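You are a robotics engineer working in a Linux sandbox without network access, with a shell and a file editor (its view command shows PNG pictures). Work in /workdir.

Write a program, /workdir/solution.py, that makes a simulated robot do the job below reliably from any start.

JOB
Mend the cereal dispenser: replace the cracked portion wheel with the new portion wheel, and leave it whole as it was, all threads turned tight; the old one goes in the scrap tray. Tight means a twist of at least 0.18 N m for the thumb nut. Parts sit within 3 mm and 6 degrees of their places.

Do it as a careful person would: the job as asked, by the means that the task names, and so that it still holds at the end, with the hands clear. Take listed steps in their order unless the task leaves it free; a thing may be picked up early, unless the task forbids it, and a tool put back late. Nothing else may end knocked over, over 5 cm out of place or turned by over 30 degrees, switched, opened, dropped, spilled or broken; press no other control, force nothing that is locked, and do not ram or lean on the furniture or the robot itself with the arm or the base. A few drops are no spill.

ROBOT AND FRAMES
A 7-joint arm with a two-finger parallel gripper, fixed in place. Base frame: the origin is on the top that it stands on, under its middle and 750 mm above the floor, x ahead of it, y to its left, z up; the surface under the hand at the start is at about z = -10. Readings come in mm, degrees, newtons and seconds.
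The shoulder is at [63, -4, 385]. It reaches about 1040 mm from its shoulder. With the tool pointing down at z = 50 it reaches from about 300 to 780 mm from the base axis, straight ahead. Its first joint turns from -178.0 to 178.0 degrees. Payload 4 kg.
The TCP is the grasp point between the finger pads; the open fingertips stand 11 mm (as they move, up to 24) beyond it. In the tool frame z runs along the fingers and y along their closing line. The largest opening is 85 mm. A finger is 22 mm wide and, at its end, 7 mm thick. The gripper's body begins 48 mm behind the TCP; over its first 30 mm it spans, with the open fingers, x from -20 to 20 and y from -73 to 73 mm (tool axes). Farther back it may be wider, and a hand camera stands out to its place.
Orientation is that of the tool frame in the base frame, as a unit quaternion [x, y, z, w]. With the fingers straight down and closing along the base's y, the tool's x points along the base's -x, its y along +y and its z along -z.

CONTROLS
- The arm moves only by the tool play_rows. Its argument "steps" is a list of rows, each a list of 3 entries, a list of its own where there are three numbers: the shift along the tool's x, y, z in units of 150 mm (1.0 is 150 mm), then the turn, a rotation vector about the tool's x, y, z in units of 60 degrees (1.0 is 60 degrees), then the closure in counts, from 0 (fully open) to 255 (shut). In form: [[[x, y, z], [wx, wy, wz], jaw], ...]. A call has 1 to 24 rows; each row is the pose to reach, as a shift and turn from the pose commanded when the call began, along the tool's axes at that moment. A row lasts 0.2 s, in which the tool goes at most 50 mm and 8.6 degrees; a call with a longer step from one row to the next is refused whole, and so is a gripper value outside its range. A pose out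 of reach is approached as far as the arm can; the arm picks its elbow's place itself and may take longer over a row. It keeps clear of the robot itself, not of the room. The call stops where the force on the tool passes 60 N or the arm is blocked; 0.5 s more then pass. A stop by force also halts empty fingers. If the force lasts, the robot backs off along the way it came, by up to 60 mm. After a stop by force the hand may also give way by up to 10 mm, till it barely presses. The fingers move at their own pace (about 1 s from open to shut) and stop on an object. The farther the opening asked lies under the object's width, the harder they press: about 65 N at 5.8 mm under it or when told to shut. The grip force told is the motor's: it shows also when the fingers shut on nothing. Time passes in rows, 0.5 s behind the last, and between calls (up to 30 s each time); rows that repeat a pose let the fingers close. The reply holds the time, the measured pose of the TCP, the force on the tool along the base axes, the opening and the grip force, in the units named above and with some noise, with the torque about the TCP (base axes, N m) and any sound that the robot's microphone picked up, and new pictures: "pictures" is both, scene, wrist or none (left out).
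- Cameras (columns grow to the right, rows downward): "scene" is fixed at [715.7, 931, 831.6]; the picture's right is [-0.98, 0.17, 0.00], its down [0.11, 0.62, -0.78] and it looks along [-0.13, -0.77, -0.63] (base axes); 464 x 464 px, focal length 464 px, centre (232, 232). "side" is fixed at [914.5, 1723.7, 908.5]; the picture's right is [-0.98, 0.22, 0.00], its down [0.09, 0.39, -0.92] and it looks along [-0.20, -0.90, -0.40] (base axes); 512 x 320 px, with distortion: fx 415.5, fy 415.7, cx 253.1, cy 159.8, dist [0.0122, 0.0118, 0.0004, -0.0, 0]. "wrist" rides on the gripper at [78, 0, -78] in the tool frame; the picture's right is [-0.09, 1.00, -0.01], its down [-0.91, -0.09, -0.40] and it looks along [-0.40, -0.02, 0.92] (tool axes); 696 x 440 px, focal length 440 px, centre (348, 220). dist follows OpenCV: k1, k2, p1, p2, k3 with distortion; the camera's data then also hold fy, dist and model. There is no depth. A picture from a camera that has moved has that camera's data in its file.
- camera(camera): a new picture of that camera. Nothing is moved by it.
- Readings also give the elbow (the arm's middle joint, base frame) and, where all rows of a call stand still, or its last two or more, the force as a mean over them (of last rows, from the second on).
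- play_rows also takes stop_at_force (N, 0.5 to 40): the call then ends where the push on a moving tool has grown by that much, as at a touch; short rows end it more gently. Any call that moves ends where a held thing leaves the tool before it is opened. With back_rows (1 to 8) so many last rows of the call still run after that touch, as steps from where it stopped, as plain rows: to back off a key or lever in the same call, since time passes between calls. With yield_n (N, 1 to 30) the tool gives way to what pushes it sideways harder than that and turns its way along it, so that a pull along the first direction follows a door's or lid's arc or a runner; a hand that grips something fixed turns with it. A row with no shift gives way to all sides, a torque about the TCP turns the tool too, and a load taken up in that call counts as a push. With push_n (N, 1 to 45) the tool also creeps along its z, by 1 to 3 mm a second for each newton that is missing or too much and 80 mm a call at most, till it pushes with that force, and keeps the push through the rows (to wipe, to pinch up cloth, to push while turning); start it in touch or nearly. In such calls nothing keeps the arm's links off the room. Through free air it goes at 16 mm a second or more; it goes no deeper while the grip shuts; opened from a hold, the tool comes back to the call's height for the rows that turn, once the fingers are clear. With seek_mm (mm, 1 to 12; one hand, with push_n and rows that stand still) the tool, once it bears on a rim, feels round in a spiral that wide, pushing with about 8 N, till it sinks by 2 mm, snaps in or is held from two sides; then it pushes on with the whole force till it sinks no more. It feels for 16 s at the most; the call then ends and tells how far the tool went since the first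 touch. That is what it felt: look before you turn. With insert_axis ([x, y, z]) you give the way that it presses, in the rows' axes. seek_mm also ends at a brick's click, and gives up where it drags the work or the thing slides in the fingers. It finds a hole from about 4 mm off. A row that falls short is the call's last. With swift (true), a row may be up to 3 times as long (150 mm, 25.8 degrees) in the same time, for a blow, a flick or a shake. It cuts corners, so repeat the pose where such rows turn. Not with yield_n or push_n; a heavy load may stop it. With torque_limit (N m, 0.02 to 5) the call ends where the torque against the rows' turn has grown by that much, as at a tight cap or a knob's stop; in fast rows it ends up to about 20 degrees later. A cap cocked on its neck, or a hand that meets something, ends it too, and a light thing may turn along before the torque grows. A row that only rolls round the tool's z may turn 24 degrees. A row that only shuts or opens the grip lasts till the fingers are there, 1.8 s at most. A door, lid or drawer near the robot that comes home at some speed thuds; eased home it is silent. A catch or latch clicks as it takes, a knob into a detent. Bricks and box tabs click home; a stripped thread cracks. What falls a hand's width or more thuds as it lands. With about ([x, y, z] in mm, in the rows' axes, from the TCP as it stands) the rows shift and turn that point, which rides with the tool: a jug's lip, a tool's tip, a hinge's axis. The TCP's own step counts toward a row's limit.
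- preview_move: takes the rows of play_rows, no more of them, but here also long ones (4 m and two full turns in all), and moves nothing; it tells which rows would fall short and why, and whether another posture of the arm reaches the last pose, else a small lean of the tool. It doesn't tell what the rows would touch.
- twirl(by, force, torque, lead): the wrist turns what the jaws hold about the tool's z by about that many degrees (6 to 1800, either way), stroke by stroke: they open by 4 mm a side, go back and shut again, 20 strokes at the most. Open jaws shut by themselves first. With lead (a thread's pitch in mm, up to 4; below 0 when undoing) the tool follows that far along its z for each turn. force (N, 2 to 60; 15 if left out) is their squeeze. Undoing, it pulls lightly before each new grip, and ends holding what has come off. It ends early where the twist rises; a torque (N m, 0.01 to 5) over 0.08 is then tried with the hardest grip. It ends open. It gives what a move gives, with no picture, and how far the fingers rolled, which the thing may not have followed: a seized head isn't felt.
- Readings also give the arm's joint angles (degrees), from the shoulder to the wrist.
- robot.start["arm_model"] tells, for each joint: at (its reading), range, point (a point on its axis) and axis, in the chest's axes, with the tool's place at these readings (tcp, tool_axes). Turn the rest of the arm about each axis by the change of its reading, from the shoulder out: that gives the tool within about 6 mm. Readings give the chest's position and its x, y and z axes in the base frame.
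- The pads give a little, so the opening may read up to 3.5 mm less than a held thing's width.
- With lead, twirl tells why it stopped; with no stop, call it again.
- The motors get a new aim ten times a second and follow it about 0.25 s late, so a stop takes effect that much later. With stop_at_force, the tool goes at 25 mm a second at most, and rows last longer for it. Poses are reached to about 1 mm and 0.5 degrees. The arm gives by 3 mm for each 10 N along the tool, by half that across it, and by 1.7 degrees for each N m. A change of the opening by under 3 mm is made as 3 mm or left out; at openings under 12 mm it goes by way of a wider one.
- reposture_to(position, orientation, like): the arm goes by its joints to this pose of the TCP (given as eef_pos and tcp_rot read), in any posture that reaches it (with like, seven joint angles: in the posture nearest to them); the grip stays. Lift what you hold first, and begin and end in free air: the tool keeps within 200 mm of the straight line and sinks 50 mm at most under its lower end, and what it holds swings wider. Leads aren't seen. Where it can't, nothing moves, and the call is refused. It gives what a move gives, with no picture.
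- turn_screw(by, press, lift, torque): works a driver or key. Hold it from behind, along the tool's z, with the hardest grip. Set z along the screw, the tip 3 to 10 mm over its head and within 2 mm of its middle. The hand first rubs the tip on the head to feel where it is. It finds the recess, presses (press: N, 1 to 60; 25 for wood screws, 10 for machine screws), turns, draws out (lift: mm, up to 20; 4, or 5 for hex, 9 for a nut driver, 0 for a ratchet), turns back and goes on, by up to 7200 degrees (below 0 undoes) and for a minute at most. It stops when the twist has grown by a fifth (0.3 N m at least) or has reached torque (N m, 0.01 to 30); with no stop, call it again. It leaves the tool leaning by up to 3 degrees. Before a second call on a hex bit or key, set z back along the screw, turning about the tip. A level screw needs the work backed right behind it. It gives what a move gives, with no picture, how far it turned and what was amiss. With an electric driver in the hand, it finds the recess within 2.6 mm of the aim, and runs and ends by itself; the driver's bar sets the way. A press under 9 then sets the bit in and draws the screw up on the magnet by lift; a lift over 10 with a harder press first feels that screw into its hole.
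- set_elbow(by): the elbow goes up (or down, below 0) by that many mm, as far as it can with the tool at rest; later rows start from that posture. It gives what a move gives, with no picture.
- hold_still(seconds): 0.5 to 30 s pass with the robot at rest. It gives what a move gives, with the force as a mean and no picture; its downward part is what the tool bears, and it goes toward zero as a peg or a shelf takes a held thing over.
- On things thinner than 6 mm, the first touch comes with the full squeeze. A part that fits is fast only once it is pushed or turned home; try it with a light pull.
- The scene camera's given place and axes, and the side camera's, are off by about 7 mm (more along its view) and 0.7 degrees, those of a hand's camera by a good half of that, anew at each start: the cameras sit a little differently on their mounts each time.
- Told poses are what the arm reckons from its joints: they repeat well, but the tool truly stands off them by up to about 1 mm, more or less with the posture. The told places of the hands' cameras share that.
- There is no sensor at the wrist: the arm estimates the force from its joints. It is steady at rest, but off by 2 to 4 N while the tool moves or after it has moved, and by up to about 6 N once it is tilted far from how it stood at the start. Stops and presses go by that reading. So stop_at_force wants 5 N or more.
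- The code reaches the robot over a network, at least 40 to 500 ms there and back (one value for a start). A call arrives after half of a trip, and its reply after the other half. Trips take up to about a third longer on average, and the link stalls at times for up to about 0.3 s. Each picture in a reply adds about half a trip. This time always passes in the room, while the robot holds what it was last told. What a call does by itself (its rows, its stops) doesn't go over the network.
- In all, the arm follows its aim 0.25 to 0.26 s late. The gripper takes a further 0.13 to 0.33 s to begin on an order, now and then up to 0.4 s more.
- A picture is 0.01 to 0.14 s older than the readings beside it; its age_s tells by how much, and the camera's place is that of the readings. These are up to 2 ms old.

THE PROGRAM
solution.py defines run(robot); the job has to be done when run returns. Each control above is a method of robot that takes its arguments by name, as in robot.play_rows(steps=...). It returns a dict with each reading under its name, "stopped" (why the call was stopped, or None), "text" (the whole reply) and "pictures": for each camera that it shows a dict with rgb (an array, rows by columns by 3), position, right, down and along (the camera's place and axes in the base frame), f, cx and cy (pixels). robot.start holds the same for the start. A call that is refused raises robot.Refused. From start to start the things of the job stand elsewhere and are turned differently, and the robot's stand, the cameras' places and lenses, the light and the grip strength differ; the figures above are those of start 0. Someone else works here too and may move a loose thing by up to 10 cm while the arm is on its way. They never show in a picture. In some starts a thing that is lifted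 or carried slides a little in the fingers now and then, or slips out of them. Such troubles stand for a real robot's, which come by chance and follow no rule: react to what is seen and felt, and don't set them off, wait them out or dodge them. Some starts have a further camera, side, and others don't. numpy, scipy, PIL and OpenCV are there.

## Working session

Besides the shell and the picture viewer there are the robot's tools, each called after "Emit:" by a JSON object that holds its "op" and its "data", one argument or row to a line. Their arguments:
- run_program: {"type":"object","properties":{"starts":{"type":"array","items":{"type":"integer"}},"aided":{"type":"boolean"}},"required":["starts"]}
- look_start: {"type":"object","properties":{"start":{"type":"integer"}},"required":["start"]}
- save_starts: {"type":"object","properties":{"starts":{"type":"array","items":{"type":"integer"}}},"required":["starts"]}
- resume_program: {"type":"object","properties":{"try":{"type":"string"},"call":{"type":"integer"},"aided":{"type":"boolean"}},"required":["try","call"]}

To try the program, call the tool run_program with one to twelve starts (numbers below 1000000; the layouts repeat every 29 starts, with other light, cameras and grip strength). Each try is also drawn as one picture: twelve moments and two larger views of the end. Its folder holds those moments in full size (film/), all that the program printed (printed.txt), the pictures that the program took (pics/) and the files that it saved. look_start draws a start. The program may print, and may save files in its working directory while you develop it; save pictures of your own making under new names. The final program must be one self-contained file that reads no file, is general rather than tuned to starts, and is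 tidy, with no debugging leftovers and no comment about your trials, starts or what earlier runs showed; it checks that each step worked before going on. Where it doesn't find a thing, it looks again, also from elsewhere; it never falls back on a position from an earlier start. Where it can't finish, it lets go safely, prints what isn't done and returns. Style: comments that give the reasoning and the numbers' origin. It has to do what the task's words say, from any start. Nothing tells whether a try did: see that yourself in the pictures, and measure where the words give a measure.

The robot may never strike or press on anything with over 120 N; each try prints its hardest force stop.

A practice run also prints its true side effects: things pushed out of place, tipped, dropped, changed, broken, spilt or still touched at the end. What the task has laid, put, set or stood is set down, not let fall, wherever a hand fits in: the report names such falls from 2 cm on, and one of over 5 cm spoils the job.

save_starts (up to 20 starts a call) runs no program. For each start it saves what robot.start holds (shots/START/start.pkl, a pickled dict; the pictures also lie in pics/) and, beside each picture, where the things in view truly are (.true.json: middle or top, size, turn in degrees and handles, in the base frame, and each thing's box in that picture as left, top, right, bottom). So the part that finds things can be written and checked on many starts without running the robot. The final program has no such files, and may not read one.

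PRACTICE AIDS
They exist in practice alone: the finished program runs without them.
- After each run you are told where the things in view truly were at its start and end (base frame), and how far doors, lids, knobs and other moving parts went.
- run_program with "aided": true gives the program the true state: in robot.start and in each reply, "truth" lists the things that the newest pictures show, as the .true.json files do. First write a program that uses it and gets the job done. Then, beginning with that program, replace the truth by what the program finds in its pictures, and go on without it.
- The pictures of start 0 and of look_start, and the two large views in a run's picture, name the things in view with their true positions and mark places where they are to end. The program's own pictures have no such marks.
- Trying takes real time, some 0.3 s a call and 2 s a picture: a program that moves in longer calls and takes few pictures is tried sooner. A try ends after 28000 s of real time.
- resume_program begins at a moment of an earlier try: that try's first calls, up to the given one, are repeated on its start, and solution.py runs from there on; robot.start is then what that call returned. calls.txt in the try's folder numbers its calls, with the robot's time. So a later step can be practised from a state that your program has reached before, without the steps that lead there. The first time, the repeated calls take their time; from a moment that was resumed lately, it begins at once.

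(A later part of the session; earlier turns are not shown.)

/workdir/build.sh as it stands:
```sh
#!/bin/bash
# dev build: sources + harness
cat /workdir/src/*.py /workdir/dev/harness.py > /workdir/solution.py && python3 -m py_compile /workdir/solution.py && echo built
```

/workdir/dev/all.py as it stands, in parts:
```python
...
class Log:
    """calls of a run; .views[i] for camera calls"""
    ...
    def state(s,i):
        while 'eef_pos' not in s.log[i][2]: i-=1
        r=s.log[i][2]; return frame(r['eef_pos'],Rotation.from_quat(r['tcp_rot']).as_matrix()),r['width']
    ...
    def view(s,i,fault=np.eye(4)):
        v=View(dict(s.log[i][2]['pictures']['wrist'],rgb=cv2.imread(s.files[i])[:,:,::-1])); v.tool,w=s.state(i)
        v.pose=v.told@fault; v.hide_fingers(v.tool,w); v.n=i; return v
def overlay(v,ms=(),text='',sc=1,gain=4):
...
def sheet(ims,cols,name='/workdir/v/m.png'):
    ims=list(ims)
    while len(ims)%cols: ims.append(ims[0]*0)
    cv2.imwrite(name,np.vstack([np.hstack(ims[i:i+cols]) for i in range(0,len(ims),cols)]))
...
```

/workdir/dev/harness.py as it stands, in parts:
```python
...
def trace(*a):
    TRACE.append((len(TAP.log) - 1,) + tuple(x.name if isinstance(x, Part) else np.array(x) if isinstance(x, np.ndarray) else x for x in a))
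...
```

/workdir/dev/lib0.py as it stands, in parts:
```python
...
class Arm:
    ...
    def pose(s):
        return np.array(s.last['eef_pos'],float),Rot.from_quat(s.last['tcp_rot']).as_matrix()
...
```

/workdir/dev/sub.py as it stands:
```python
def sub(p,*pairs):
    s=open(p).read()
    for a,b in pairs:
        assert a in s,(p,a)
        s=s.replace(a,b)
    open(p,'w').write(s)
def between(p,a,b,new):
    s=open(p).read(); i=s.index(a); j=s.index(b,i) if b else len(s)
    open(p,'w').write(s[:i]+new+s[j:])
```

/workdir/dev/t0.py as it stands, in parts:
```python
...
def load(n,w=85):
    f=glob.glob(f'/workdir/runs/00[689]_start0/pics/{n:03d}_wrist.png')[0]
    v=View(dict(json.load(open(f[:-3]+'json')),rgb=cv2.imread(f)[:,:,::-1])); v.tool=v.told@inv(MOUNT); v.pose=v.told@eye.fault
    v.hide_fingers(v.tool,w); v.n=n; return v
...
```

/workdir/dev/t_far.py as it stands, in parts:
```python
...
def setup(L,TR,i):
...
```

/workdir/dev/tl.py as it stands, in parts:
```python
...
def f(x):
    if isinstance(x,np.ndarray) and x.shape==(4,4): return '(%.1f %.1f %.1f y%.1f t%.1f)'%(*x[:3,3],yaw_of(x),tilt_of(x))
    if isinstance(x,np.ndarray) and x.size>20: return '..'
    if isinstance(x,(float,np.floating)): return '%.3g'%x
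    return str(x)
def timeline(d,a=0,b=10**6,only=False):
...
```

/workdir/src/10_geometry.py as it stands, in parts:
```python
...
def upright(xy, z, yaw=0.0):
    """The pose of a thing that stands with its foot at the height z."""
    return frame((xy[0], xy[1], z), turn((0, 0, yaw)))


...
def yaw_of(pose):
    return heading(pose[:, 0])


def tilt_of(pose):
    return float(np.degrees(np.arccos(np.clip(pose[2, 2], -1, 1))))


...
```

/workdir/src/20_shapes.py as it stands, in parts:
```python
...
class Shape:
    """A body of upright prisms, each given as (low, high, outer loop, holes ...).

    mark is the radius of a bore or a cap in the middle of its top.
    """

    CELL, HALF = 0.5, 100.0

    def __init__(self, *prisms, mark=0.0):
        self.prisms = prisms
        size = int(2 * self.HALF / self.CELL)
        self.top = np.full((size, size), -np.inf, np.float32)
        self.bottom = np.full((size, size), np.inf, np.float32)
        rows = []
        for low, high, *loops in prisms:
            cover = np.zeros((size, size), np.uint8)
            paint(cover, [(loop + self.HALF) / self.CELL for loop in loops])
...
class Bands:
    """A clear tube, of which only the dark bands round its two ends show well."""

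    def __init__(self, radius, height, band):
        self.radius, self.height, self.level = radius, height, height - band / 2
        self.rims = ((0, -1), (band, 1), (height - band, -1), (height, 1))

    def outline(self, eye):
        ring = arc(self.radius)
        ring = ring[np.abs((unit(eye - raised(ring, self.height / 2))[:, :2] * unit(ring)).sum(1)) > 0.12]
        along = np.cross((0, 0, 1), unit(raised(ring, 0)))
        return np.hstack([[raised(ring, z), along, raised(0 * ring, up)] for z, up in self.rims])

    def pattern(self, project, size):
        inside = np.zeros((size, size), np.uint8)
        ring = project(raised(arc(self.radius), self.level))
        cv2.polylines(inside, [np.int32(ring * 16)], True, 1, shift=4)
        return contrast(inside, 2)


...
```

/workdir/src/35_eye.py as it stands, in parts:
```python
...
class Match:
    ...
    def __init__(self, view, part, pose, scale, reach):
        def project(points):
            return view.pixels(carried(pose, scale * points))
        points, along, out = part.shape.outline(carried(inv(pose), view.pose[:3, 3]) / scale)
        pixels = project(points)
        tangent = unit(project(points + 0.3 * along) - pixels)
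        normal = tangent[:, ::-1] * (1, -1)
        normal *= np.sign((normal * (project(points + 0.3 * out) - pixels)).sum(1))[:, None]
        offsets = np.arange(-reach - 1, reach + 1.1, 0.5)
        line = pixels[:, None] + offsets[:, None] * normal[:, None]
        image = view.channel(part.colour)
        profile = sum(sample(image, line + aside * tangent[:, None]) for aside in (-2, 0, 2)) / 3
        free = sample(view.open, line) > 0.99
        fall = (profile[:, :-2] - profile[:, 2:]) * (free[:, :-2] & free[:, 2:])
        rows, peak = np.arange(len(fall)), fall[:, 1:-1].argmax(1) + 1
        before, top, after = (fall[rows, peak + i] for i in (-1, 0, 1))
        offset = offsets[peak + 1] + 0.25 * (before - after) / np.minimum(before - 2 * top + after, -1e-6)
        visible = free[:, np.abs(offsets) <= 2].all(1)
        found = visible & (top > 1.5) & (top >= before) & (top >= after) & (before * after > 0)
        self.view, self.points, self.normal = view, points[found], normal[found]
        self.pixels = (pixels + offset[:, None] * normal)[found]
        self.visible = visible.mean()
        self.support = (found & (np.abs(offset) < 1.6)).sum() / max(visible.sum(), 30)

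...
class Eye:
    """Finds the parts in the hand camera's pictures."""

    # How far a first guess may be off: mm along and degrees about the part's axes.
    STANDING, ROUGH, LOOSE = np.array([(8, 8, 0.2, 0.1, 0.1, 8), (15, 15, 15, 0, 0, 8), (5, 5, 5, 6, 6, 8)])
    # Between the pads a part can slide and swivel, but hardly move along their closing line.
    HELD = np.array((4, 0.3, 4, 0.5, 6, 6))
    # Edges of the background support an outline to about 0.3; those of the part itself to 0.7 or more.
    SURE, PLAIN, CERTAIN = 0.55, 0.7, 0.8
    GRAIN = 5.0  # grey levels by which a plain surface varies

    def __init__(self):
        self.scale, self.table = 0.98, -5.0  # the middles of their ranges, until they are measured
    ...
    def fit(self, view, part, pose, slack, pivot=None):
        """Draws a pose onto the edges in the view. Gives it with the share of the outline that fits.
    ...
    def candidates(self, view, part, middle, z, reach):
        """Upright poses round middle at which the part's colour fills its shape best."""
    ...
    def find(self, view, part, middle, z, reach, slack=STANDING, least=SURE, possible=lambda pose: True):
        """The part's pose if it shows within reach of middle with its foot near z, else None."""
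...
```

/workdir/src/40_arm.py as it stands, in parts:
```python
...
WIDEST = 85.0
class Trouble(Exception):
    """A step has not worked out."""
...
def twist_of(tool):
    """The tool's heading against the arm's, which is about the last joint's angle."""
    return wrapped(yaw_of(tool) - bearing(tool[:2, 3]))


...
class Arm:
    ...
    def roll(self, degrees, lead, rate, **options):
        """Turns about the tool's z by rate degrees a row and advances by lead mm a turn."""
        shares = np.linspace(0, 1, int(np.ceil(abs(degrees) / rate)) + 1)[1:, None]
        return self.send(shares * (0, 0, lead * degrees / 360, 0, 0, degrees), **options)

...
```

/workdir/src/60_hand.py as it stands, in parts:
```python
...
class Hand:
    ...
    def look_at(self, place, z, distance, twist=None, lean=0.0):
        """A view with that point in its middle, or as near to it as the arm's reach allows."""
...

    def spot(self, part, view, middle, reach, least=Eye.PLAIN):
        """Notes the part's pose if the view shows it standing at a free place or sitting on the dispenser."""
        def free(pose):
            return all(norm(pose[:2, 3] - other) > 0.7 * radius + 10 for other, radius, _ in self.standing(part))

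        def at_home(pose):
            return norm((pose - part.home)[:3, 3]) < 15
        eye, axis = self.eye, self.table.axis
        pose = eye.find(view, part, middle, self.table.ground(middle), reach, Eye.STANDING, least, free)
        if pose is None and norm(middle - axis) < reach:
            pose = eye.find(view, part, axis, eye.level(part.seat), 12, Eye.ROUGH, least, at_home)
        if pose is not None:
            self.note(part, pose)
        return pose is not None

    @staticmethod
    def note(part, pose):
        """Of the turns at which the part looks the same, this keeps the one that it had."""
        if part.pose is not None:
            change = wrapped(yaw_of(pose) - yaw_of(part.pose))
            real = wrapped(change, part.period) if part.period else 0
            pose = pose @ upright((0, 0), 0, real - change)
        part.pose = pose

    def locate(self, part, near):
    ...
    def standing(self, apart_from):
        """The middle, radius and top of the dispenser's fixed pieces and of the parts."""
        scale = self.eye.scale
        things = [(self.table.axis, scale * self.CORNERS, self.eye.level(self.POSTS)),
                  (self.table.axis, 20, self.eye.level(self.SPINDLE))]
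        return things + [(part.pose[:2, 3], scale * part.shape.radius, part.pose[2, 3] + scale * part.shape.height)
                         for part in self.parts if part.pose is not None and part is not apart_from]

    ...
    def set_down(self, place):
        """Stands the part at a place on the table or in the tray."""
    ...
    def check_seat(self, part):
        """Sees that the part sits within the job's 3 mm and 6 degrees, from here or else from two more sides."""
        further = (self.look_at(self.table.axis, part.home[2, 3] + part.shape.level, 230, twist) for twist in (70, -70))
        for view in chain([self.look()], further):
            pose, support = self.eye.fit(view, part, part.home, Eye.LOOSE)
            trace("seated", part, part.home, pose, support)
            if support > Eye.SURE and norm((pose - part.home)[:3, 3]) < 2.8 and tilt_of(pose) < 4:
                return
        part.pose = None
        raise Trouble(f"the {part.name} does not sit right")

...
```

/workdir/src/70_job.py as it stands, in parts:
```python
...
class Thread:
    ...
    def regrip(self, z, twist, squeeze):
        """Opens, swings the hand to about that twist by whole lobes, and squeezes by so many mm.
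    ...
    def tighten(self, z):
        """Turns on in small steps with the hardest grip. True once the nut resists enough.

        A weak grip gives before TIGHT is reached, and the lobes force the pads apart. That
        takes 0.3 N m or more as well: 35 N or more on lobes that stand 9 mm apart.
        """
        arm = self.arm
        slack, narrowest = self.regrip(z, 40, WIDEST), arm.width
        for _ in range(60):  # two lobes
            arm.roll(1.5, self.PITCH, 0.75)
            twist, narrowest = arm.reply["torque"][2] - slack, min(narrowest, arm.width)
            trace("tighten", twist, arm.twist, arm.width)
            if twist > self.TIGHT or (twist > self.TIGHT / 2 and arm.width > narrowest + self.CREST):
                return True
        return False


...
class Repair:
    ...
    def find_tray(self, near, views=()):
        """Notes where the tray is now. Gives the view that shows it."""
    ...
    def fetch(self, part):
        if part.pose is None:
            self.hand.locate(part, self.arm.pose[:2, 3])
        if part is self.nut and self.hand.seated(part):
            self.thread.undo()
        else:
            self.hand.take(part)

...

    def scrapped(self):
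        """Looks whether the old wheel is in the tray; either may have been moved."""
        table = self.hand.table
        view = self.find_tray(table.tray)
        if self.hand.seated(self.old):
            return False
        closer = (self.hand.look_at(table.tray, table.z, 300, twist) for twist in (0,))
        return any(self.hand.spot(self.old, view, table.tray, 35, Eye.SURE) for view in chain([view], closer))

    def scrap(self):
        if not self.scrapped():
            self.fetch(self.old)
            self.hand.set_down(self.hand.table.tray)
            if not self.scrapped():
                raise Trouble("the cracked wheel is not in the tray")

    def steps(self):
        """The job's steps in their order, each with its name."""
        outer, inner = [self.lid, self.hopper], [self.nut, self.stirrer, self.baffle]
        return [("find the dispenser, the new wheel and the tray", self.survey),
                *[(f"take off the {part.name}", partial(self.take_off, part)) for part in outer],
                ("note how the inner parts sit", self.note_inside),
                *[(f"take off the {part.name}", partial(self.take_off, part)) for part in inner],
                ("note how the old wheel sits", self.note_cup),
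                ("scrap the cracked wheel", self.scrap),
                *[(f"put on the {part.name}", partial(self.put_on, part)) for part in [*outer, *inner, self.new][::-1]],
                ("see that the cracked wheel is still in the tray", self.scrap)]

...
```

```bash
cd /workdir && cat > dev/ev.py <<'EOF'
"""ev.py run [n before] : context of troubles"""
__name__='x'
exec(open('/workdir/dev/tl.py').read())
d=sys.argv[1]; n=int(sys.argv[2]); m=int(sys.argv[3]) if len(sys.argv)>3 else 0; k=int(sys.argv[4]) if len(sys.argv)>4 else 1
TR=pickle.load(open(Log(d).d+'/trace.pkl','rb'))
for t in [t for t in TR if t[1]=='trouble'][:k]: timeline(d,t[0]-n,t[0]+m)
EOF
cat > dev/seated.py <<'EOF'
__name__='x'
exec(open('/workdir/dev/tl.py').read())
for d in sorted(sum([glob.glob('/workdir/runs/'+a+'*') for a in sys.argv[1:]],[])):
    TR=pickle.load(open(d+'/trace.pkl','rb'))
    print(d[-3:],' | '.join('%s %.1f/%.1f t%.0f s%.2f'%(t[2][:3],norm((t[4]-t[3])[:2,3]),(t[4]-t[3])[2,3],tilt_of(t[4]),t[5]) for t in TR if t[1]=='seated'),'T',[round(t[2],2) for t in TR if t[1]=='tighten'][-3:],sum(t[1]=='tighten' for t in TR),sum(t[1]=='stroke' for t in TR))
EOF
python3 dev/ev.py 023_start37 4 | cut -c1-170; python3 dev/ev.py 023_start41 4| cut -c1-170; python3 dev/ev.py 023_start44 2| cut -c1-170;  python3 dev/ev.py 023_start47 4 14| cut -c1-170; python3 dev/seated.py 023
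```

```text
023_start37 [ 1.02 -2.12]
238 PIC 279_ 
    238 hover thumb nut 1.56 1
239 t500 3 600.2 101.4 43.8 tw-72 w 55.3 g0 F-0 -2 -1 Tz 0.12  thumb nut 657 52 foot -2 y-136 t0
240 t502 5 stop_a=7.0 599.0 101.4 23.8 tw-72 w 55.3 g0 F1 -1 -0 Tz 0.09 
241 PIC 282_ 
242 t504 1 599.2 101.4 24.2 tw-71 w 0.0 g48 F1 -2 -0 Tz 0.07 
    242 trouble the thumb nut is not between the fingers
023_start41 [ 1.   -9.01]
313 t659 1 362.8 33.0 31.7 tw3 w 25.9 g53 F-1 1 1 Tz 0.03  hopper lid 363 33 foot -9 y-149 t0
    313 gripped lid (362.8 32.9 -9.1 y-20.3 t0.0)
314 t660 2 stop_a=25 362.5 33.3 39.3 tw3 w 25.9 g54 F-1 1 -1 Tz -0.17  hopper lid 363 33 foot -2 y-149 t0
315 t662 9 362.0 33.0 255.6 tw3 w 0.0 g36 F-1 1 1 Tz -0.01 row 6: the held thing left th hopper lid 361 22 foot -9 y-150 t0
316 t663 6 437.7 41.6 430.1 tw3 w 0.0 g44 F-1 0 1 Tz -0.13 
317 t667 15 597.8 330.0 283.0 tw-2 w 0.0 g43 F-2 0 0 Tz -0.11 
    317 trouble the lid is not between the fingers
023_start44 [ 0.95 -8.88]
191 t413 1 611.3 -150.4 21.3 tw-5 w 36.8 g71 F0 -1 -0 Tz 0.07 
    191 gripped baffle plate (610.9 -150.4 -8.8 y-170.0 t0.0)
192 t414 2 stop_a=25 611.1 -150.1 29.4 tw-5 w 36.8 g70 F0 -0 -3 Tz -0.01  baffle plate 613 -158 foot -1 y-170 t0
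193 t416 15 611.6 -150.7 196.7 tw-5 w 14.7 g2 F0 0 -1 Tz 0.03 row 5: the held thing left th baffle plate 615 -163 foot -9 y-169 t0
    193 trouble the arm did not arrive: stopped in row 5: the held thing left the tool; the commanded pose is now the measured one
023_start47 [ 0.93 -3.79]
21 t37 6 stop_a=7.0 523.0 316.0 239.3 tw-4 w 45.2 g0 F3 2 2 Tz 0.12 
22 t39 1 523.0 316.1 239.8 tw-4 w 24.2 g85 F3 2 2 Tz 0.12  cereal hoppe 522 316 foot 107 y-128 t0 hopper lid 523 316 foot 202 y-128 t0
    22 gripped lid (522.5 315.7 202.1 y-0.0 t0.0)
23 t41 4 stop_a=25 523.1 316.2 254.2 tw-4 w 24.2 g85 F1 0 1 Tz -0.14  baffle plate 528 311 foot 104 y-128 t0 hopper lid 522 316 foot 216 y-128 t0
24 t44 15 669.6 150.3 95.7 tw-4 w 24.2 g85 F2 2 -0 Tz -0.03  hopper lid 669 150 foot 57 y-148 t0
25 t48 15 stop_a=7.0 671.7 150.2 52.2 tw-3 w 0.0 g45 F2 2 4 Tz -0.15 row 13: the force on the tool hopper lid 670 150 foot -4 y-150 t0
    25 trouble the lid is not between the fingers
26 t48 1 671.8 150.2 52.2 tw-3 w 0.0 g75 F2 2 5 Tz -0.16 
27 t50 1 671.8 150.1 52.4 tw-3 w 2.0 g0 F2 2 0 Tz -0.16 
28 t52 1 671.8 150.1 52.6 tw-3 w 12.1 g0 F2 2 1 Tz -0.15 
29 t54 12 stop_a=25 670.6 150.8 99.3 tw-4 w 12.1 g0 F4 0 1 Tz -0.11 
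30 t59 19 696.6 73.5 326.7 tw-83 w 85.0 g0 F1 1 0 Tz -0.14 
31 PIC 039_ 
32 t63 17 700.1 159.0 196.9 tw-0 w 85.0 g0 F1 2 1 Tz -0.17 
33 PIC 042_ 
34 t67 8 670.4 149.7 91.9 tw1 w 46.4 g0 F2 1 0 Tz -0.16 
35 PIC 044_ 
    35 hover lid None 0.55
36 t71 18 647.0 227.6 327.2 tw83 w 85.0 g0 F1 -0 -2 Tz -0.08 
37 PIC 047_ 
38 t76 17 697.9 161.7 195.7 tw-0 w 85.0 g0 F-0 2 0 Tz 0.11 
39 PIC 049_ 
t37 new 0.6/-0.0 t0 s0.86 | baf 0.4/0.0 t0 s0.85 | sti 0.5/0.5 t0 s0.92 | thu 0.5/-1.5 t3 s0.88 | hop 1.0/0.2 t0 s0.53 | hop 0.7/0.1 t0 s0.59 | lid 1.0/0.1 t0 s0.73 T [0.31, 0.52, 1.23] 9 10
t39 new 0.6/0.2 t0 s0.83 | baf 0.6/-0.1 t0 s0.95 | sti 1.3/1.2 t0 s0.90 | thu 0.8/-1.9 t2 s0.92 | hop 0.8/0.2 t0 s0.62 | lid 0.4/-0.3 t0 s0.86 T [0.36, 0.53, 0.59] 12 9
t40 new 0.5/0.8 t0 s0.88 | baf 0.2/0.1 t0 s0.82 | sti 0.7/1.1 t1 s0.90 | thu 0.6/-0.9 t1 s0.91 | hop 0.6/0.2 t0 s0.55 | hop 1.7/-0.1 t1 s0.60 | lid 0.4/-0.2 t0 s0.77 T [0.03, 0.26, 1.01] 7 7
t41 new 0.7/-0.4 t0 s0.86 | baf 1.3/-0.1 t0 s0.87 | sti 0.8/1.0 t0 s0.90 | thu 1.2/-3.0 t2 s0.98 | thu 2.3/-5.0 t2 s0.94 | thu 0.6/-1.5 t1 s0.93 | hop 0.6/0.2 t0 s0.61 | lid 0.7/0.0 t0 s0.83 T [0.73] 1 8
t44 new 0.8/0.8 t0 s0.79 | baf 1.0/-0.2 t0 s0.79 | sti 0.5/1.1 t0 s0.89 | thu 1.4/-3.7 t4 s0.90 | thu 3.4/-6.5 t1 s0.99 | thu 1.8/-2.4 t1 s0.99 | thu 1.3/-3.1 t3 s0.96 | thu 3.3/-6.6 t2 s0.98 | thu 2.1/-2.3 t2 s0.99 | thu 1.3/-2.7 t2 s0.92 | thu 2.6/-5.9 t1 s0.93 | thu 1.0/-1.3 t0 s0.97 | hop 1.1/0.6 t0 s0.55 | lid 0.4/-0.0 t0 s0.81 T [0.07, 0.01, 0.59] 36 27
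t45 new 0.7/0.4 t0 s0.93 | baf 1.2/0.0 t0 s0.88 | sti 0.5/0.8 t0 s0.90 | thu 0.1/0.0 t1 s0.95 | hop 0.5/0.2 t0 s0.57 | lid 0.4/-0.2 t0 s0.81 T [0.19, 0.29, 1.01] 8 8
t46 new 0.4/-0.3 t0 s0.86 | baf 1.5/-0.1 t0 s0.84 | sti 0.6/0.6 t0 s0.86 | thu 2.3/-3.7 t3 s0.89 | thu 1.7/-5.8 t3 s0.97 | thu 1.3/-0.4 t2 s0.66 | hop 1.1/0.1 t0 s0.53 | hop 1.0/-2.3 t3 s0.46 | hop 3.8/0.8 t2 s0.66 T [0.24, 0.37, 0.95] 9 10
t47  T [] 0 0
```

```bash
cd /workdir && cat > /tmp/t.py <<'EOF'
src=open('/workdir/dev/t_far.py').read().split("if __name__=='__main__':")
exec("if __name__=='__main__':".join(src[:-1]))
ims=[]
for d,name in (('023_start46','hopper'),('023_start44','thumb nut')):
    L=Log(d); TR=pickle.load(open(L.d+'/trace.pkl','rb'))
    for t in [t for t in TR if t[1]=='seated' and t[2]==name][:3 if name=='hopper' else 2]:
        h=setup(L,TR,t[0]); v=L.view(t[0],h.eye.fault); p=[p for p in h.parts if p.name==name][0]
        ims.append(overlay(v,[(p,upright(t[3][:2,3],t[3][2,3],yaw_of(t[4])),h.eye.scale)],'%d'%t[0],1,1))
L=Log('023_start47'); TR=pickle.load(open(L.d+'/trace.pkl','rb')); h=setup(L,TR,35); v=L.view(35,h.eye.fault); p=h.parts[0]
ims.append(overlay(v,[(p,p.pose,h.eye.scale)],'35',1,1)); print(h.eye.fit(v,p,p.pose,Eye.STANDING)[1],[c[:2,3]-p.pose[:2,3] for c in h.eye.candidates(v,p,p.pose[:2,3],h.eye.table,110)])
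sheet(ims,2)
EOF
python3 /tmp/t.py
```

```text
0.961038961038961 [array([4., 0.])]
```

View /workdir/v/m.png

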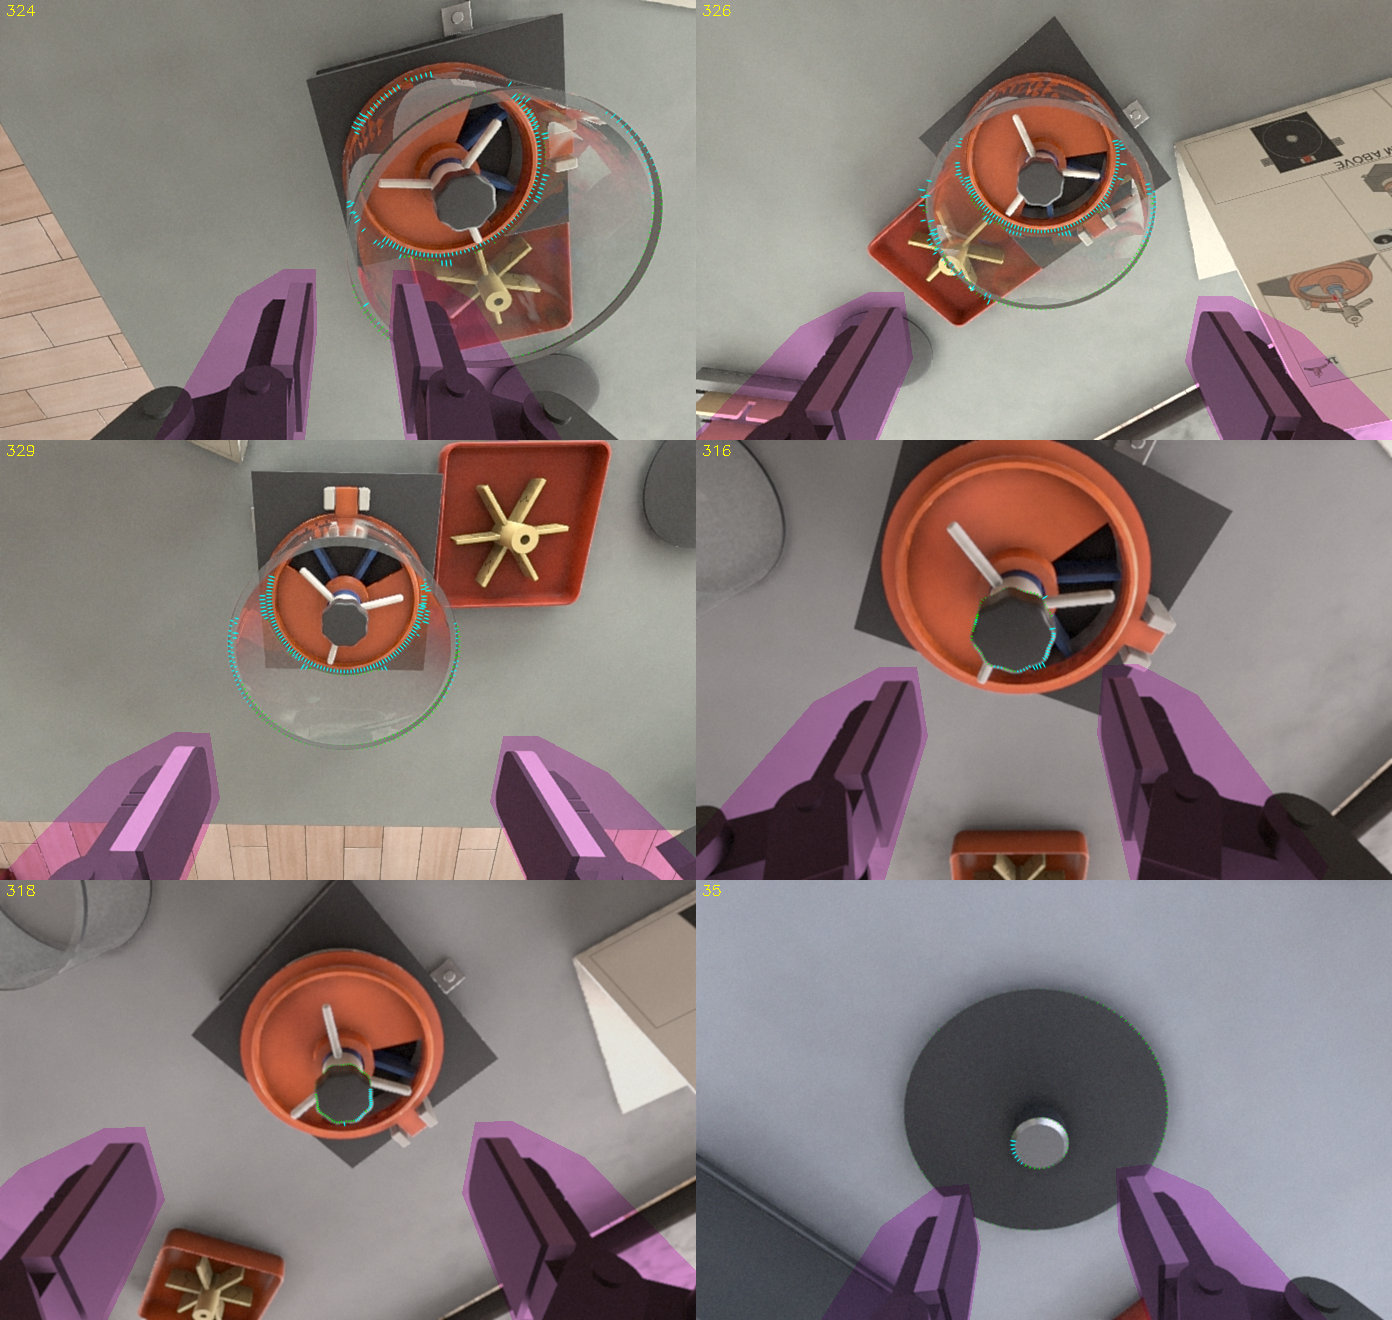

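```bash
cd /workdir && sed -i "s/^if __name__=='__main__':\n    S=//" dev/t_far.py && python3 - <<'EOF'
s=open('/workdir/dev/t_far.py').read()
i=s.rindex("if __name__=='__main__':")
open('/workdir/dev/hs.py','w').write(s[:i])
EOF
cat > /tmp/t.py <<'EOF'
exec(open('/workdir/dev/hs.py').read())
L=Log('023_start47'); TR=pickle.load(open(L.d+'/trace.pkl','rb')); h=setup(L,TR,35); v=L.view(35,h.eye.fault); p=h.parts[0]
print(h.eye.table,h.eye.scale,f(p.pose))
for mid in ((670.4,149.7),(670,150),(671,149)):
    for c in h.eye.candidates(v,p,np.array(mid),h.eye.table,110):
        q,s=h.eye.fit(v,p,c,Eye.STANDING); print(f(c),f(q),s)
        q,s=h.eye.fit(v,p,c,Eye.LOOSE); print(f(c),f(q),s)
EOF
python3 /tmp/t.py
```

```text
-1.1400931141146269 0.9153859238045766 (670.0 150.0 -4.0 y-150.0 t0.0)
(672.4 151.7 -1.1 y0.0 t0.0) (670.3 149.9 -1.3 y0.0 t0.0) 0.4934210526315789
(672.4 151.7 -1.1 y0.0 t0.0) (670.3 149.8 -3.8 y0.0 t0.1) 0.9607843137254902
(674.0 150.0 -1.1 y0.0 t0.0) (670.3 149.9 -1.3 y0.0 t0.0) 0.4868421052631579
(674.0 150.0 -1.1 y0.0 t0.0) (670.3 149.8 -3.8 y-0.0 t0.1) 0.9607843137254902
(673.0 151.0 -1.1 y0.0 t0.0) (670.3 149.9 -1.3 y0.0 t0.0) 0.4934210526315789
(673.0 151.0 -1.1 y0.0 t0.0) (670.3 149.8 -3.8 y-0.0 t0.1) 0.9607843137254902
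```

```bash
cd /workdir && cat > /tmp/e.py <<'EOF'
exec(open('dev/sub.py').read())
sub('src/35_eye.py',('(8, 8, 0.2, 0.1, 0.1, 8)','(8, 8, 0.6, 0.1, 0.1, 8)'))
sub('src/20_shapes.py',('''    CELL, HALF = 0.5, 100.0
''','''    CELL, HALF = 0.5, 100.0
    SHOWS = 1.0  # the share of the outline that can be expected to show
'''),('''show well."""

''','''show well."""

    SHOWS = 0.75  # they fade against the dispenser's dark base

'''))
sub('src/30_view.py',('/ max(visible.sum(), 30)','/ max(part.shape.SHOWS * visible.sum(), 30)'))
sub('src/60_hand.py',('''            if support > Eye.SURE and norm((pose - part.home)[:3, 3]) < 2.8 and tilt_of(pose) < 4:
''','''            aside, above = norm((pose - part.home)[:2, 3]), (pose - part.home)[2, 3]
            if support > Eye.SURE and max(aside, above) < 2.8 and tilt_of(pose) < 5:
'''))
between('src/60_hand.py','    def spot(','    @staticmethod\n    def note','''    def spot(self, part, view, middle, reach, least=Eye.PLAIN):
        """Notes the part's pose if the view shows it: standing at a free place, on its seat, or lying askew."""
        def free(pose):
            return all(norm(pose[:2, 3] - other) > 0.7 * radius + 10 for other, radius, _ in self.standing(part))

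        def at_home(pose):
            return norm((pose - part.home)[:3, 3]) < part.shape.radius
        eye, axis, ground = self.eye, self.table.axis, self.table.ground(middle)
        pose = eye.find(view, part, middle, ground, reach, Eye.STANDING, least, free)
        if pose is None and norm(middle - axis) < reach + part.shape.radius:
            pose = eye.find(view, part, axis, part.home[2, 3], part.shape.radius, Eye.LOOSE, least, at_home)
        if pose is None:
            pose = eye.find(view, part, middle, ground + 8, reach, 2 * Eye.LOOSE, Eye.CERTAIN, free)
        if pose is not None:
            self.note(part, pose)
        return pose is not None

''')
sub('src/70_job.py',('''        for _ in range(60):  # two lobes
            arm.roll(1.5, self.PITCH, 0.75)
''','''        for _ in range(60):  # two lobes
            arm.roll(1.5 if twist < self.TIGHT / 2 else 0.75, self.PITCH, 0.75)  # 1.5 degrees add up to 0.7 N m
'''),('slack, narrowest = self.regrip(z, 40, WIDEST), arm.width','slack, narrowest, twist = self.regrip(z, 40, WIDEST), arm.width, 0.0'),
('''tray", self.scrap)]''','''tray", self.check_scrap)]'''))
between('src/70_job.py','    def scrapped(','    def steps(','''    def scrapped(self):
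        """Looks whether the old wheel is in the tray; either may have been moved."""
        hand, table = self.hand, self.hand.table
        closer = (hand.look_at(table.tray, table.z, 300, twist) for twist in (0, 90))
        views = chain([self.find_tray(table.tray)], closer)
        seen = any(hand.spot(self.old, view, table.tray, 35, Eye.SURE) for view in views)
        return seen and norm(self.old.pose[:2, 3] - table.tray) < 35 and tilt_of(self.old.pose) < 6

    def scrap(self):
        self.find_tray(self.hand.table.tray)
        self.fetch(self.old)
        self.hand.set_down(self.hand.table.tray)
        if not self.scrapped():
            raise Trouble("the cracked wheel is not in the tray")

    def check_scrap(self):
        if not self.scrapped():
            self.scrap()

''')
EOF
python3 /tmp/e.py && ./build.sh
```

```text
Traceback (most recent call last):
  File "/tmp/e.py", line 13, in <module>
    sub('src/30_view.py',('/ max(visible.sum(), 30)','/ max(part.shape.SHOWS * visible.sum(), 30)'))
    ~~~^^^^^^^^^^^^^^^^^^^^^^^^^^^^^^^^^^^^^^^^^^^^^^^^^^^^^^^^^^^^^^^^^^^^^^^^^^^^^^^^^^^^^^^^^^^^^
  File "<string>", line 4, in sub
AssertionError: ('src/30_view.py', '/ max(visible.sum(), 30)')
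```

Emit:
{"op": "run_program", "data": {
  "starts": [47,48,49,50,51,52,53,54],
  "aided": true
}}

```text
start 47: the program ran to its end; ended at 677 s after 336 calls; force stops 0; side effects: none; picture: runs/024_start47/film.png
truly, at the start (base frame, mm): portion wheel middle [366.0, 166.0, 20.0], turned -173.0 degrees; baffle plate middle [528.0, 312.0, 113.0], turned -128.0 degrees; cereal stirrer middle [516.0, 309.0, 137.0], turned -128.0 degrees; cereal hopper middle [522.0, 317.0, 158.0], turned -128.0 degrees; hopper lid middle [522.0, 317.0, 218.0], turned -128.0 degrees; thumb nut middle [522.0, 317.0, 154.0], turned -128.0 degrees; cracked portion wheel middle [522.0, 317.0, 104.0], turned -128.0 degrees; scrap top [486.0, 32.0, 0.0], turned -123.0 degrees
truly, at the end (base frame, mm): portion wheel middle [523.0, 317.0, 104.0], turned 172.0 degrees; baffle plate middle [529.0, 312.0, 113.0], turned -128.0 degrees; cereal stirrer middle [516.0, 309.0, 137.0], turned -126.0 degrees; cereal hopper middle [523.0, 317.0, 158.0], turned -128.0 degrees; hopper lid middle [523.0, 317.0, 218.0], turned -128.0 degrees; thumb nut middle [522.0, 317.0, 154.0], turned 161.0 degrees; cracked portion wheel middle [488.0, 30.0, 24.0], turned 161.0 degrees; scrap top [486.0, 32.0, 0.0], turned -123.0 degrees; scrap tray middle [486.0, 32.0, 10.0], turned -123.0 degrees; cross divider middle [198.0, -186.0, 26.0], turned -161.0 degrees; handle board middle [237.0, -297.0, 73.0], turned -161.0 degrees
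The dispenser is mended.
real 614 s, cpu 16, calls 336

start 48: the program ran to its end; ended at 807 s after 340 calls; force stops 0; side effects: none; picture: runs/024_start48/film.png
truly, at the start (base frame, mm): portion wheel middle [490.0, 117.0, 17.0], turned -88.0 degrees; baffle plate middle [616.0, 238.0, 115.0], turned -136.0 degrees; cereal stirrer middle [603.0, 237.0, 140.0], turned -136.0 degrees; cereal hopper middle [610.0, 244.0, 162.0], turned -136.0 degrees; hopper lid middle [610.0, 244.0, 225.0], turned -136.0 degrees; thumb nut middle [610.0, 244.0, 158.0], turned -136.0 degrees; cracked portion wheel middle [610.0, 244.0, 105.0], turned -136.0 degrees; scrap top [595.0, -44.0, -5.0], turned -156.0 degrees
truly, at the end (base frame, mm): portion wheel middle [610.0, 245.0, 105.0], turned -138.0 degrees; baffle plate middle [617.0, 238.0, 115.0], turned -137.0 degrees; cereal stirrer middle [604.0, 237.0, 140.0], turned -136.0 degrees; cereal hopper middle [611.0, 244.0, 162.0], turned -136.0 degrees; hopper lid middle [610.0, 245.0, 225.0], turned -137.0 degrees; thumb nut middle [610.0, 244.0, 158.0], turned -44.0 degrees; cracked portion wheel middle [595.0, -45.0, 20.0], turned 101.0 degrees; scrap top [595.0, -44.0, -5.0], turned -156.0 degrees; scrap tray middle [595.0, -44.0, 5.0], turned -156.0 degrees
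The dispenser is mended.
real 706 s, cpu 16, calls 340

start 49: the program ran to its end; ended at 77 s after 42 calls; force stops 0; side effects: none; picture: runs/024_start49/film.png
truly, at the start (base frame, mm): portion wheel middle [506.0, 63.0, 20.0], turned 64.0 degrees; baffle plate middle [532.0, 243.0, 113.0], turned -129.0 degrees; cereal stirrer middle [520.0, 240.0, 137.0], turned -129.0 degrees; cereal hopper middle [526.0, 248.0, 158.0], turned -129.0 degrees; hopper lid middle [526.0, 248.0, 217.0], turned -129.0 degrees; thumb nut middle [526.0, 248.0, 154.0], turned -129.0 degrees; cracked portion wheel middle [526.0, 248.0, 103.0], turned -129.0 degrees; scrap top [457.0, -111.0, 0.0], turned -107.0 degrees
truly, at the end (base frame, mm): portion wheel middle [506.0, 63.0, 20.0], turned 64.0 degrees; baffle plate middle [532.0, 243.0, 113.0], turned -129.0 degrees; cereal stirrer middle [520.0, 240.0, 137.0], turned -129.0 degrees; cereal hopper middle [526.0, 248.0, 158.0], turned -129.0 degrees; hopper lid middle [526.0, 248.0, 217.0], turned -129.0 degrees; thumb nut middle [526.0, 248.0, 154.0], turned -129.0 degrees; cracked portion wheel middle [526.0, 248.0, 103.0], turned -129.0 degrees; scrap top [457.0, -111.0, 0.0], turned -107.0 degrees
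   [15] out of reach, approached as far as the arm can: row 13 (row 13: the arm would meet the robot's body; short by 32.0 mm and 3.0 degrees)
the arm did not arrive: out of reach; trying again
   [16] out of reach, approached as far as the arm can: row 7 (row 7: the arm would meet the robot's body; short by 4.0 mm and 0.0 degrees)
   [32] out of reach, approached as far as the arm can: row 10 (row 10: the arm would meet the robot's body; short by 21.0 mm and 2.0 degrees)
the arm did not arrive: out of reach; trying again
   [33] out of reach, approached as far as the arm can: row 3 (row 3: the arm would meet the robot's body; short by 6.0 mm and 0.0 degrees)
   [35] out of reach, approached as far as the arm can: row 1 (row 1: the arm would meet the robot's body; short by 21.0 mm and 0.0 degrees)
the arm did not arrive: out of reach; trying again
   [36] out of reach, approached as far as the arm can: row 3 (row 3: the arm would meet the robot's body; short by 7.0 mm and 0.0 degrees)
   [38] out of reach, approached as far as the arm can: row 1 (row 1: the arm would meet the robot's body; short by 10.0 mm and 0.0 degrees)
the arm did not arrive: out of reach; trying again
   [39] out of reach, approached as far as the arm can: row 1 (row 1: the arm would meet the robot's body; short by 4.0 mm and 0.0 degrees)
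   [41] out of reach, approached as far as the arm can: row 1 (row 1: the arm would meet the robot's body; short by 10.0 mm and 0.0 degrees)
Giving up, as the arm did not arrive: out of reach. Not done: find the dispenser, the new wheel and the tray
   [42] out of reach, approached as far as the arm can: row 1 (row 1: the arm would meet the robot's body; short by 4.0 mm and 0.0 degrees)
real 56 s, cpu 4, calls 42

start 50: the program ran to its end; ended at 635 s after 310 calls; force stops 0; side effects: none; picture: runs/024_start50/film.png
truly, at the start (base frame, mm): portion wheel middle [267.0, -318.0, 19.0], turned -32.0 degrees; baffle plate middle [402.0, -297.0, 114.0], turned 169.0 degrees; cereal stirrer middle [394.0, -288.0, 139.0], turned 169.0 degrees; cereal hopper middle [403.0, -290.0, 161.0], turned 169.0 degrees; hopper lid middle [403.0, -290.0, 221.0], turned 169.0 degrees; thumb nut middle [403.0, -290.0, 156.0], turned 169.0 degrees; cracked portion wheel middle [403.0, -290.0, 105.0], turned 169.0 degrees; scrap top [100.0, -261.0, -1.0], turned 142.0 degrees
truly, at the end (base frame, mm): portion wheel middle [404.0, -290.0, 105.0], turned -71.0 degrees; baffle plate middle [402.0, -298.0, 114.0], turned 170.0 degrees; cereal stirrer middle [394.0, -288.0, 139.0], turned 168.0 degrees; cereal hopper middle [404.0, -290.0, 161.0], turned 168.0 degrees; hopper lid middle [404.0, -291.0, 221.0], turned 169.0 degrees; thumb nut middle [403.0, -290.0, 156.0], turned -101.0 degrees; cracked portion wheel middle [102.0, -261.0, 24.0], turned 29.0 degrees; scrap top [100.0, -261.0, -1.0], turned 142.0 degrees; scrap tray middle [100.0, -261.0, 11.0], turned 142.0 degrees; handle board middle [-223.0, -315.0, 69.0], turned -175.0 degrees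; cross divider middle [-228.0, -258.0, 24.0], turned -175.0 degrees; cross divider middle [-234.0, -202.0, 24.0], turned -175.0 degrees; divider rest middle [-228.0, -258.0, 6.0], turned -175.0 degrees
The dispenser is mended.
real 572 s, cpu 18, calls 310

start 51: the program ran to its end; ended at 681 s after 336 calls; force stops 0; side effects: none; picture: runs/024_start51/film.png
truly, at the start (base frame, mm): portion wheel middle [455.0, 321.0, 20.0], turned 30.0 degrees; baffle plate middle [609.0, 412.0, 120.0], turned -127.0 degrees; cereal stirrer middle [596.0, 409.0, 146.0], turned -127.0 degrees; cereal hopper middle [602.0, 417.0, 169.0], turned -127.0 degrees; hopper lid middle [602.0, 417.0, 233.0], turned -127.0 degrees; thumb nut middle [602.0, 417.0, 164.0], turned -127.0 degrees; cracked portion wheel middle [602.0, 417.0, 110.0], turned -127.0 degrees; scrap top [455.0, 44.0, -2.0], turned -128.0 degrees; scrap tray middle [455.0, 44.0, 8.0], turned -128.0 degrees
truly, at the end (base frame, mm): portion wheel middle [602.0, 417.0, 110.0], turned -7.0 degrees; baffle plate middle [609.0, 412.0, 120.0], turned -127.0 degrees; cereal stirrer middle [596.0, 409.0, 146.0], turned -127.0 degrees; cereal hopper middle [602.0, 418.0, 169.0], turned -127.0 degrees; hopper lid middle [602.0, 418.0, 233.0], turned -127.0 degrees; thumb nut middle [602.0, 417.0, 164.0], turned 67.0 degrees; cracked portion wheel middle [456.0, 43.0, 24.0], turned 120.0 degrees; scrap top [455.0, 44.0, -2.0], turned -128.0 degrees; scrap tray middle [455.0, 44.0, 8.0], turned -128.0 degrees; cross divider middle [236.0, -85.0, 20.0], turned -139.0 degrees; cross divider middle [270.0, -124.0, 20.0], turned -139.0 degrees; handle board middle [304.0, -163.0,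 61.0], turned -139.0 degrees
The dispenser is mended.
real 606 s, cpu 17, calls 336

start 52: the program ran to its end; ended at 984 s after 497 calls; force stops 0; side effects: none; picture: runs/024_start52/film.png
truly, at the start (base frame, mm): portion wheel middle [259.0, 158.0, 15.0], turned -149.0 degrees; baffle plate middle [511.0, 156.0, 110.0], turned -143.0 degrees; cereal stirrer middle [499.0, 157.0, 135.0], turned -143.0 degrees; cereal hopper middle [506.0, 163.0, 157.0], turned -143.0 degrees; hopper lid middle [506.0, 163.0, 218.0], turned -143.0 degrees; thumb nut middle [506.0, 163.0, 153.0], turned -143.0 degrees; cracked portion wheel middle [506.0, 163.0, 101.0], turned -143.0 degrees
truly, at the end (base frame, mm): portion wheel middle [507.0, 163.0, 101.0], turned 156.0 degrees; baffle plate middle [512.0, 157.0, 110.0], turned -143.0 degrees; cereal stirrer middle [498.0, 157.0, 135.0], turned -143.0 degrees; cereal hopper middle [507.0, 163.0, 157.0], turned -143.0 degrees; hopper lid middle [300.0, 311.0, 6.0], turned -103.0 degrees; thumb nut middle [506.0, 163.0, 153.0], turned -64.0 degrees; cracked portion wheel middle [382.0, -54.0, 19.0], turned 71.0 degrees
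the hopper does not sit right; trying again
the hopper is nowhere to be seen; trying again
the hopper is nowhere to be seen; trying again
the hopper is nowhere to be seen; trying again
Giving up, as the hopper is nowhere to be seen. Not done: put on the hopper
real 815 s, cpu 43, calls 497

start 53: the program ran to its end; ended at 650 s after 337 calls; force stops 0; side effects: none; picture: runs/024_start53/film.png
truly, at the start (base frame, mm): portion wheel middle [381.0, -140.0, 19.0], turned 7.0 degrees; baffle plate middle [496.0, -260.0, 113.0], turned 168.0 degrees; cereal stirrer middle [488.0, -250.0, 138.0], turned 168.0 degrees; cereal hopper middle [498.0, -252.0, 159.0], turned 168.0 degrees; hopper lid middle [498.0, -252.0, 220.0], turned 168.0 degrees; thumb nut middle [498.0, -252.0, 155.0], turned 168.0 degrees; cracked portion wheel middle [498.0, -252.0, 104.0], turned 168.0 degrees; scrap top [78.0, -262.0, -2.0], turned 166.0 degrees
truly, at the end (base frame, mm): portion wheel middle [498.0, -252.0, 104.0], turned -13.0 degrees; baffle plate middle [497.0, -260.0, 113.0], turned 168.0 degrees; cereal stirrer middle [488.0, -250.0, 138.0], turned 166.0 degrees; cereal hopper middle [498.0, -252.0, 159.0], turned 166.0 degrees; hopper lid middle [498.0, -252.0, 220.0], turned 167.0 degrees; thumb nut middle [498.0, -252.0, 155.0], turned -152.0 degrees; cracked portion wheel middle [79.0, -263.0, 23.0], turned -149.0 degrees; scrap top [78.0, -262.0, -2.0], turned 166.0 degrees; scrap tray middle [78.0, -262.0, 9.0], turned 166.0 degrees; cross divider middle [-80.0, -161.0, 20.0], turned 154.0 degrees; handle board middle [-126.0, -254.0, 62.0], turned 154.0 degrees; cross divider middle [-103.0, -208.0, 20.0], turned 154.0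 degrees; divider rest middle [-103.0, -208.0, 4.0], turned 154.0 degrees
the new wheel is not between the fingers; trying again
The dispenser is mended.
real 588 s, cpu 16, calls 337

start 54: the program ran to its end; ended at 941 s after 454 calls; force stops 0; side effects: none; picture: runs/024_start54/film.png
truly, at the start (base frame, mm): portion wheel middle [518.0, 0.0, 19.0], turned 137.0 degrees; baffle plate middle [648.0, 112.0, 117.0], turned -147.0 degrees; cereal stirrer middle [635.0, 114.0, 142.0], turned -147.0 degrees; cereal hopper middle [644.0, 119.0, 165.0], turned -147.0 degrees; hopper lid middle [644.0, 119.0, 227.0], turned -147.0 degrees; thumb nut middle [644.0, 119.0, 160.0], turned -147.0 degrees; cracked portion wheel middle [644.0, 119.0, 107.0], turned -147.0 degrees; scrap top [438.0, -227.0, -2.0], turned -126.0 degrees
truly, at the end (base frame, mm): portion wheel middle [644.0, 119.0, 107.0], turned 94.0 degrees; baffle plate middle [648.0, 113.0, 117.0], turned -147.0 degrees; cereal stirrer middle [635.0, 114.0, 142.0], turned -147.0 degrees; cereal hopper middle [644.0, 120.0, 165.0], turned -148.0 degrees; hopper lid middle [646.0, -115.0, 10.0], turned -177.0 degrees; thumb nut middle [644.0, 119.0, 160.0], turned -130.0 degrees; cracked portion wheel middle [437.0, -228.0, 23.0], turned 129.0 degrees; scrap top [438.0, -227.0, -2.0], turned -126.0 degrees
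the hopper does not sit right; trying again
the hopper is nowhere to be seen; trying again
the hopper is nowhere to be seen; trying again
the hopper is nowhere to be seen; trying again
Giving up, as the hopper is nowhere to be seen. Not done: put on the hopper
real 783 s, cpu 36, calls 454
```

```bash
cd /workdir && python3 - <<'EOF'
s=open('/tmp/e.py').read()
i=s.index("sub('src/35_eye.py'"); j=s.index("sub('src/30_view.py'")
s=s[:i]+s[j:].replace("sub('src/30_view.py'","sub('src/35_eye.py'",1)
exec(s)
EOF
./build.sh; python3 - <<'EOF'
__name__='x'
exec(open('/workdir/dev/tl.py').read())
timeline('024_start49',0,16,True)
L=Log('024_start49')
for i in list(range(0,17))+[31,32]:
    r=L.log[i][2]
    if 'eef_pos' in r: print(i,r['eef_pos'],'tw%.0f'%twist_of(L.state(i)[0]),r['joint angles'],r['elbow'])
print([(j['range']) for j in L.log[0][2]['arm_model']['joints']])
EOF
```

```text
built
024_start49 [ 0.93 -4.3 ]
    4 guess [530 240] (535.3 239.8 182.5 y0.0 t0.0) 0.741
    6 walk lid (527.6 243.9 184.7 y0.0 t0.0) 0.845
    8 walk lid None 0.55
    10 walk lid (519.6 258.1 191.5 y0.0 t0.0) 0.954
    12 walk lid None 0.55
    14 guess [ 50 510] None 0.55
    15 trouble the arm did not arrive: out of reach
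0 [419.7, 189.3, 446.5] tw152 [-3.1, 17.4, -42.4, 83.1, 11.8, 83.9, 140.7] [180.8, -13.9, 788.1]
1 [419.7, 189.2, 446.5] tw152 [-3.1, 17.4, -42.4, 83.1, 11.8, 83.9, 140.7] [180.8, -13.9, 788.1]
2 [419.9, 189.1, 429.7] tw110 [2.4, 16.5, -33.9, 85.7, 9.2, 80.8, 101.1] [176.1, -1.9, 789.1]
3 [473.6, 291.6, 397.8] tw102 [17.0, 31.0, -32.2, 70.9, 16.3, 82.3, 89.2] [267.0, 57.0, 746.9]
5 [539.3, 233.1, 341.8] tw91 [-2.3, 39.8, -32.8, 70.7, 0.2, 75.4, 92.5] [326.0, -17.1, 709.7]
7 [550.7, 246.5, 311.1] tw0 [25.1, 36.7, -2.7, 72.2, 1.8, 71.0, -0.9] [289.8, 102.0, 722.0]
9 [564.5, 181.0, 319.6] tw-83 [14.7, 38.7, 11.2, 70.9, -26.0, 79.9, -62.0] [317.0, 61.1, 712.9]
11 [549.6, 271.6, 335.5] tw-31 [44.9, 39.9, 11.0, 65.4, 12.9, 78.8, -42.4] [256.1, 187.2, 706.9]
13 [122.8, 486.1, 397.7] tw-102 [84.9, 25.5, 3.7, 75.0, -1.5, 79.7, -100.0] [82.1, 180.0, 764.0]
15 [-337.1, 369.5, 399.1] tw-103 [112.5, 43.3, -57.3, 60.6, 35.1, 92.0, -125.1] [-40.8, 266.2, 694.8]
16 [-336.2, 369.5, 425.0] tw-102 [111.4, 45.3, -65.8, 56.6, 40.7, 98.2, -127.2] [-39.0, 278.2, 685.0]
32 [-345.9, 338.2, 398.8] tw102 [109.1, 54.2, -87.1, 64.6, 56.3, 102.2, 65.8] [-40.2, 322.8, 636.0]Traceback (most recent call last):
  File "<stdin>", line 8, in <module>
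KeyError: 'joints'
```

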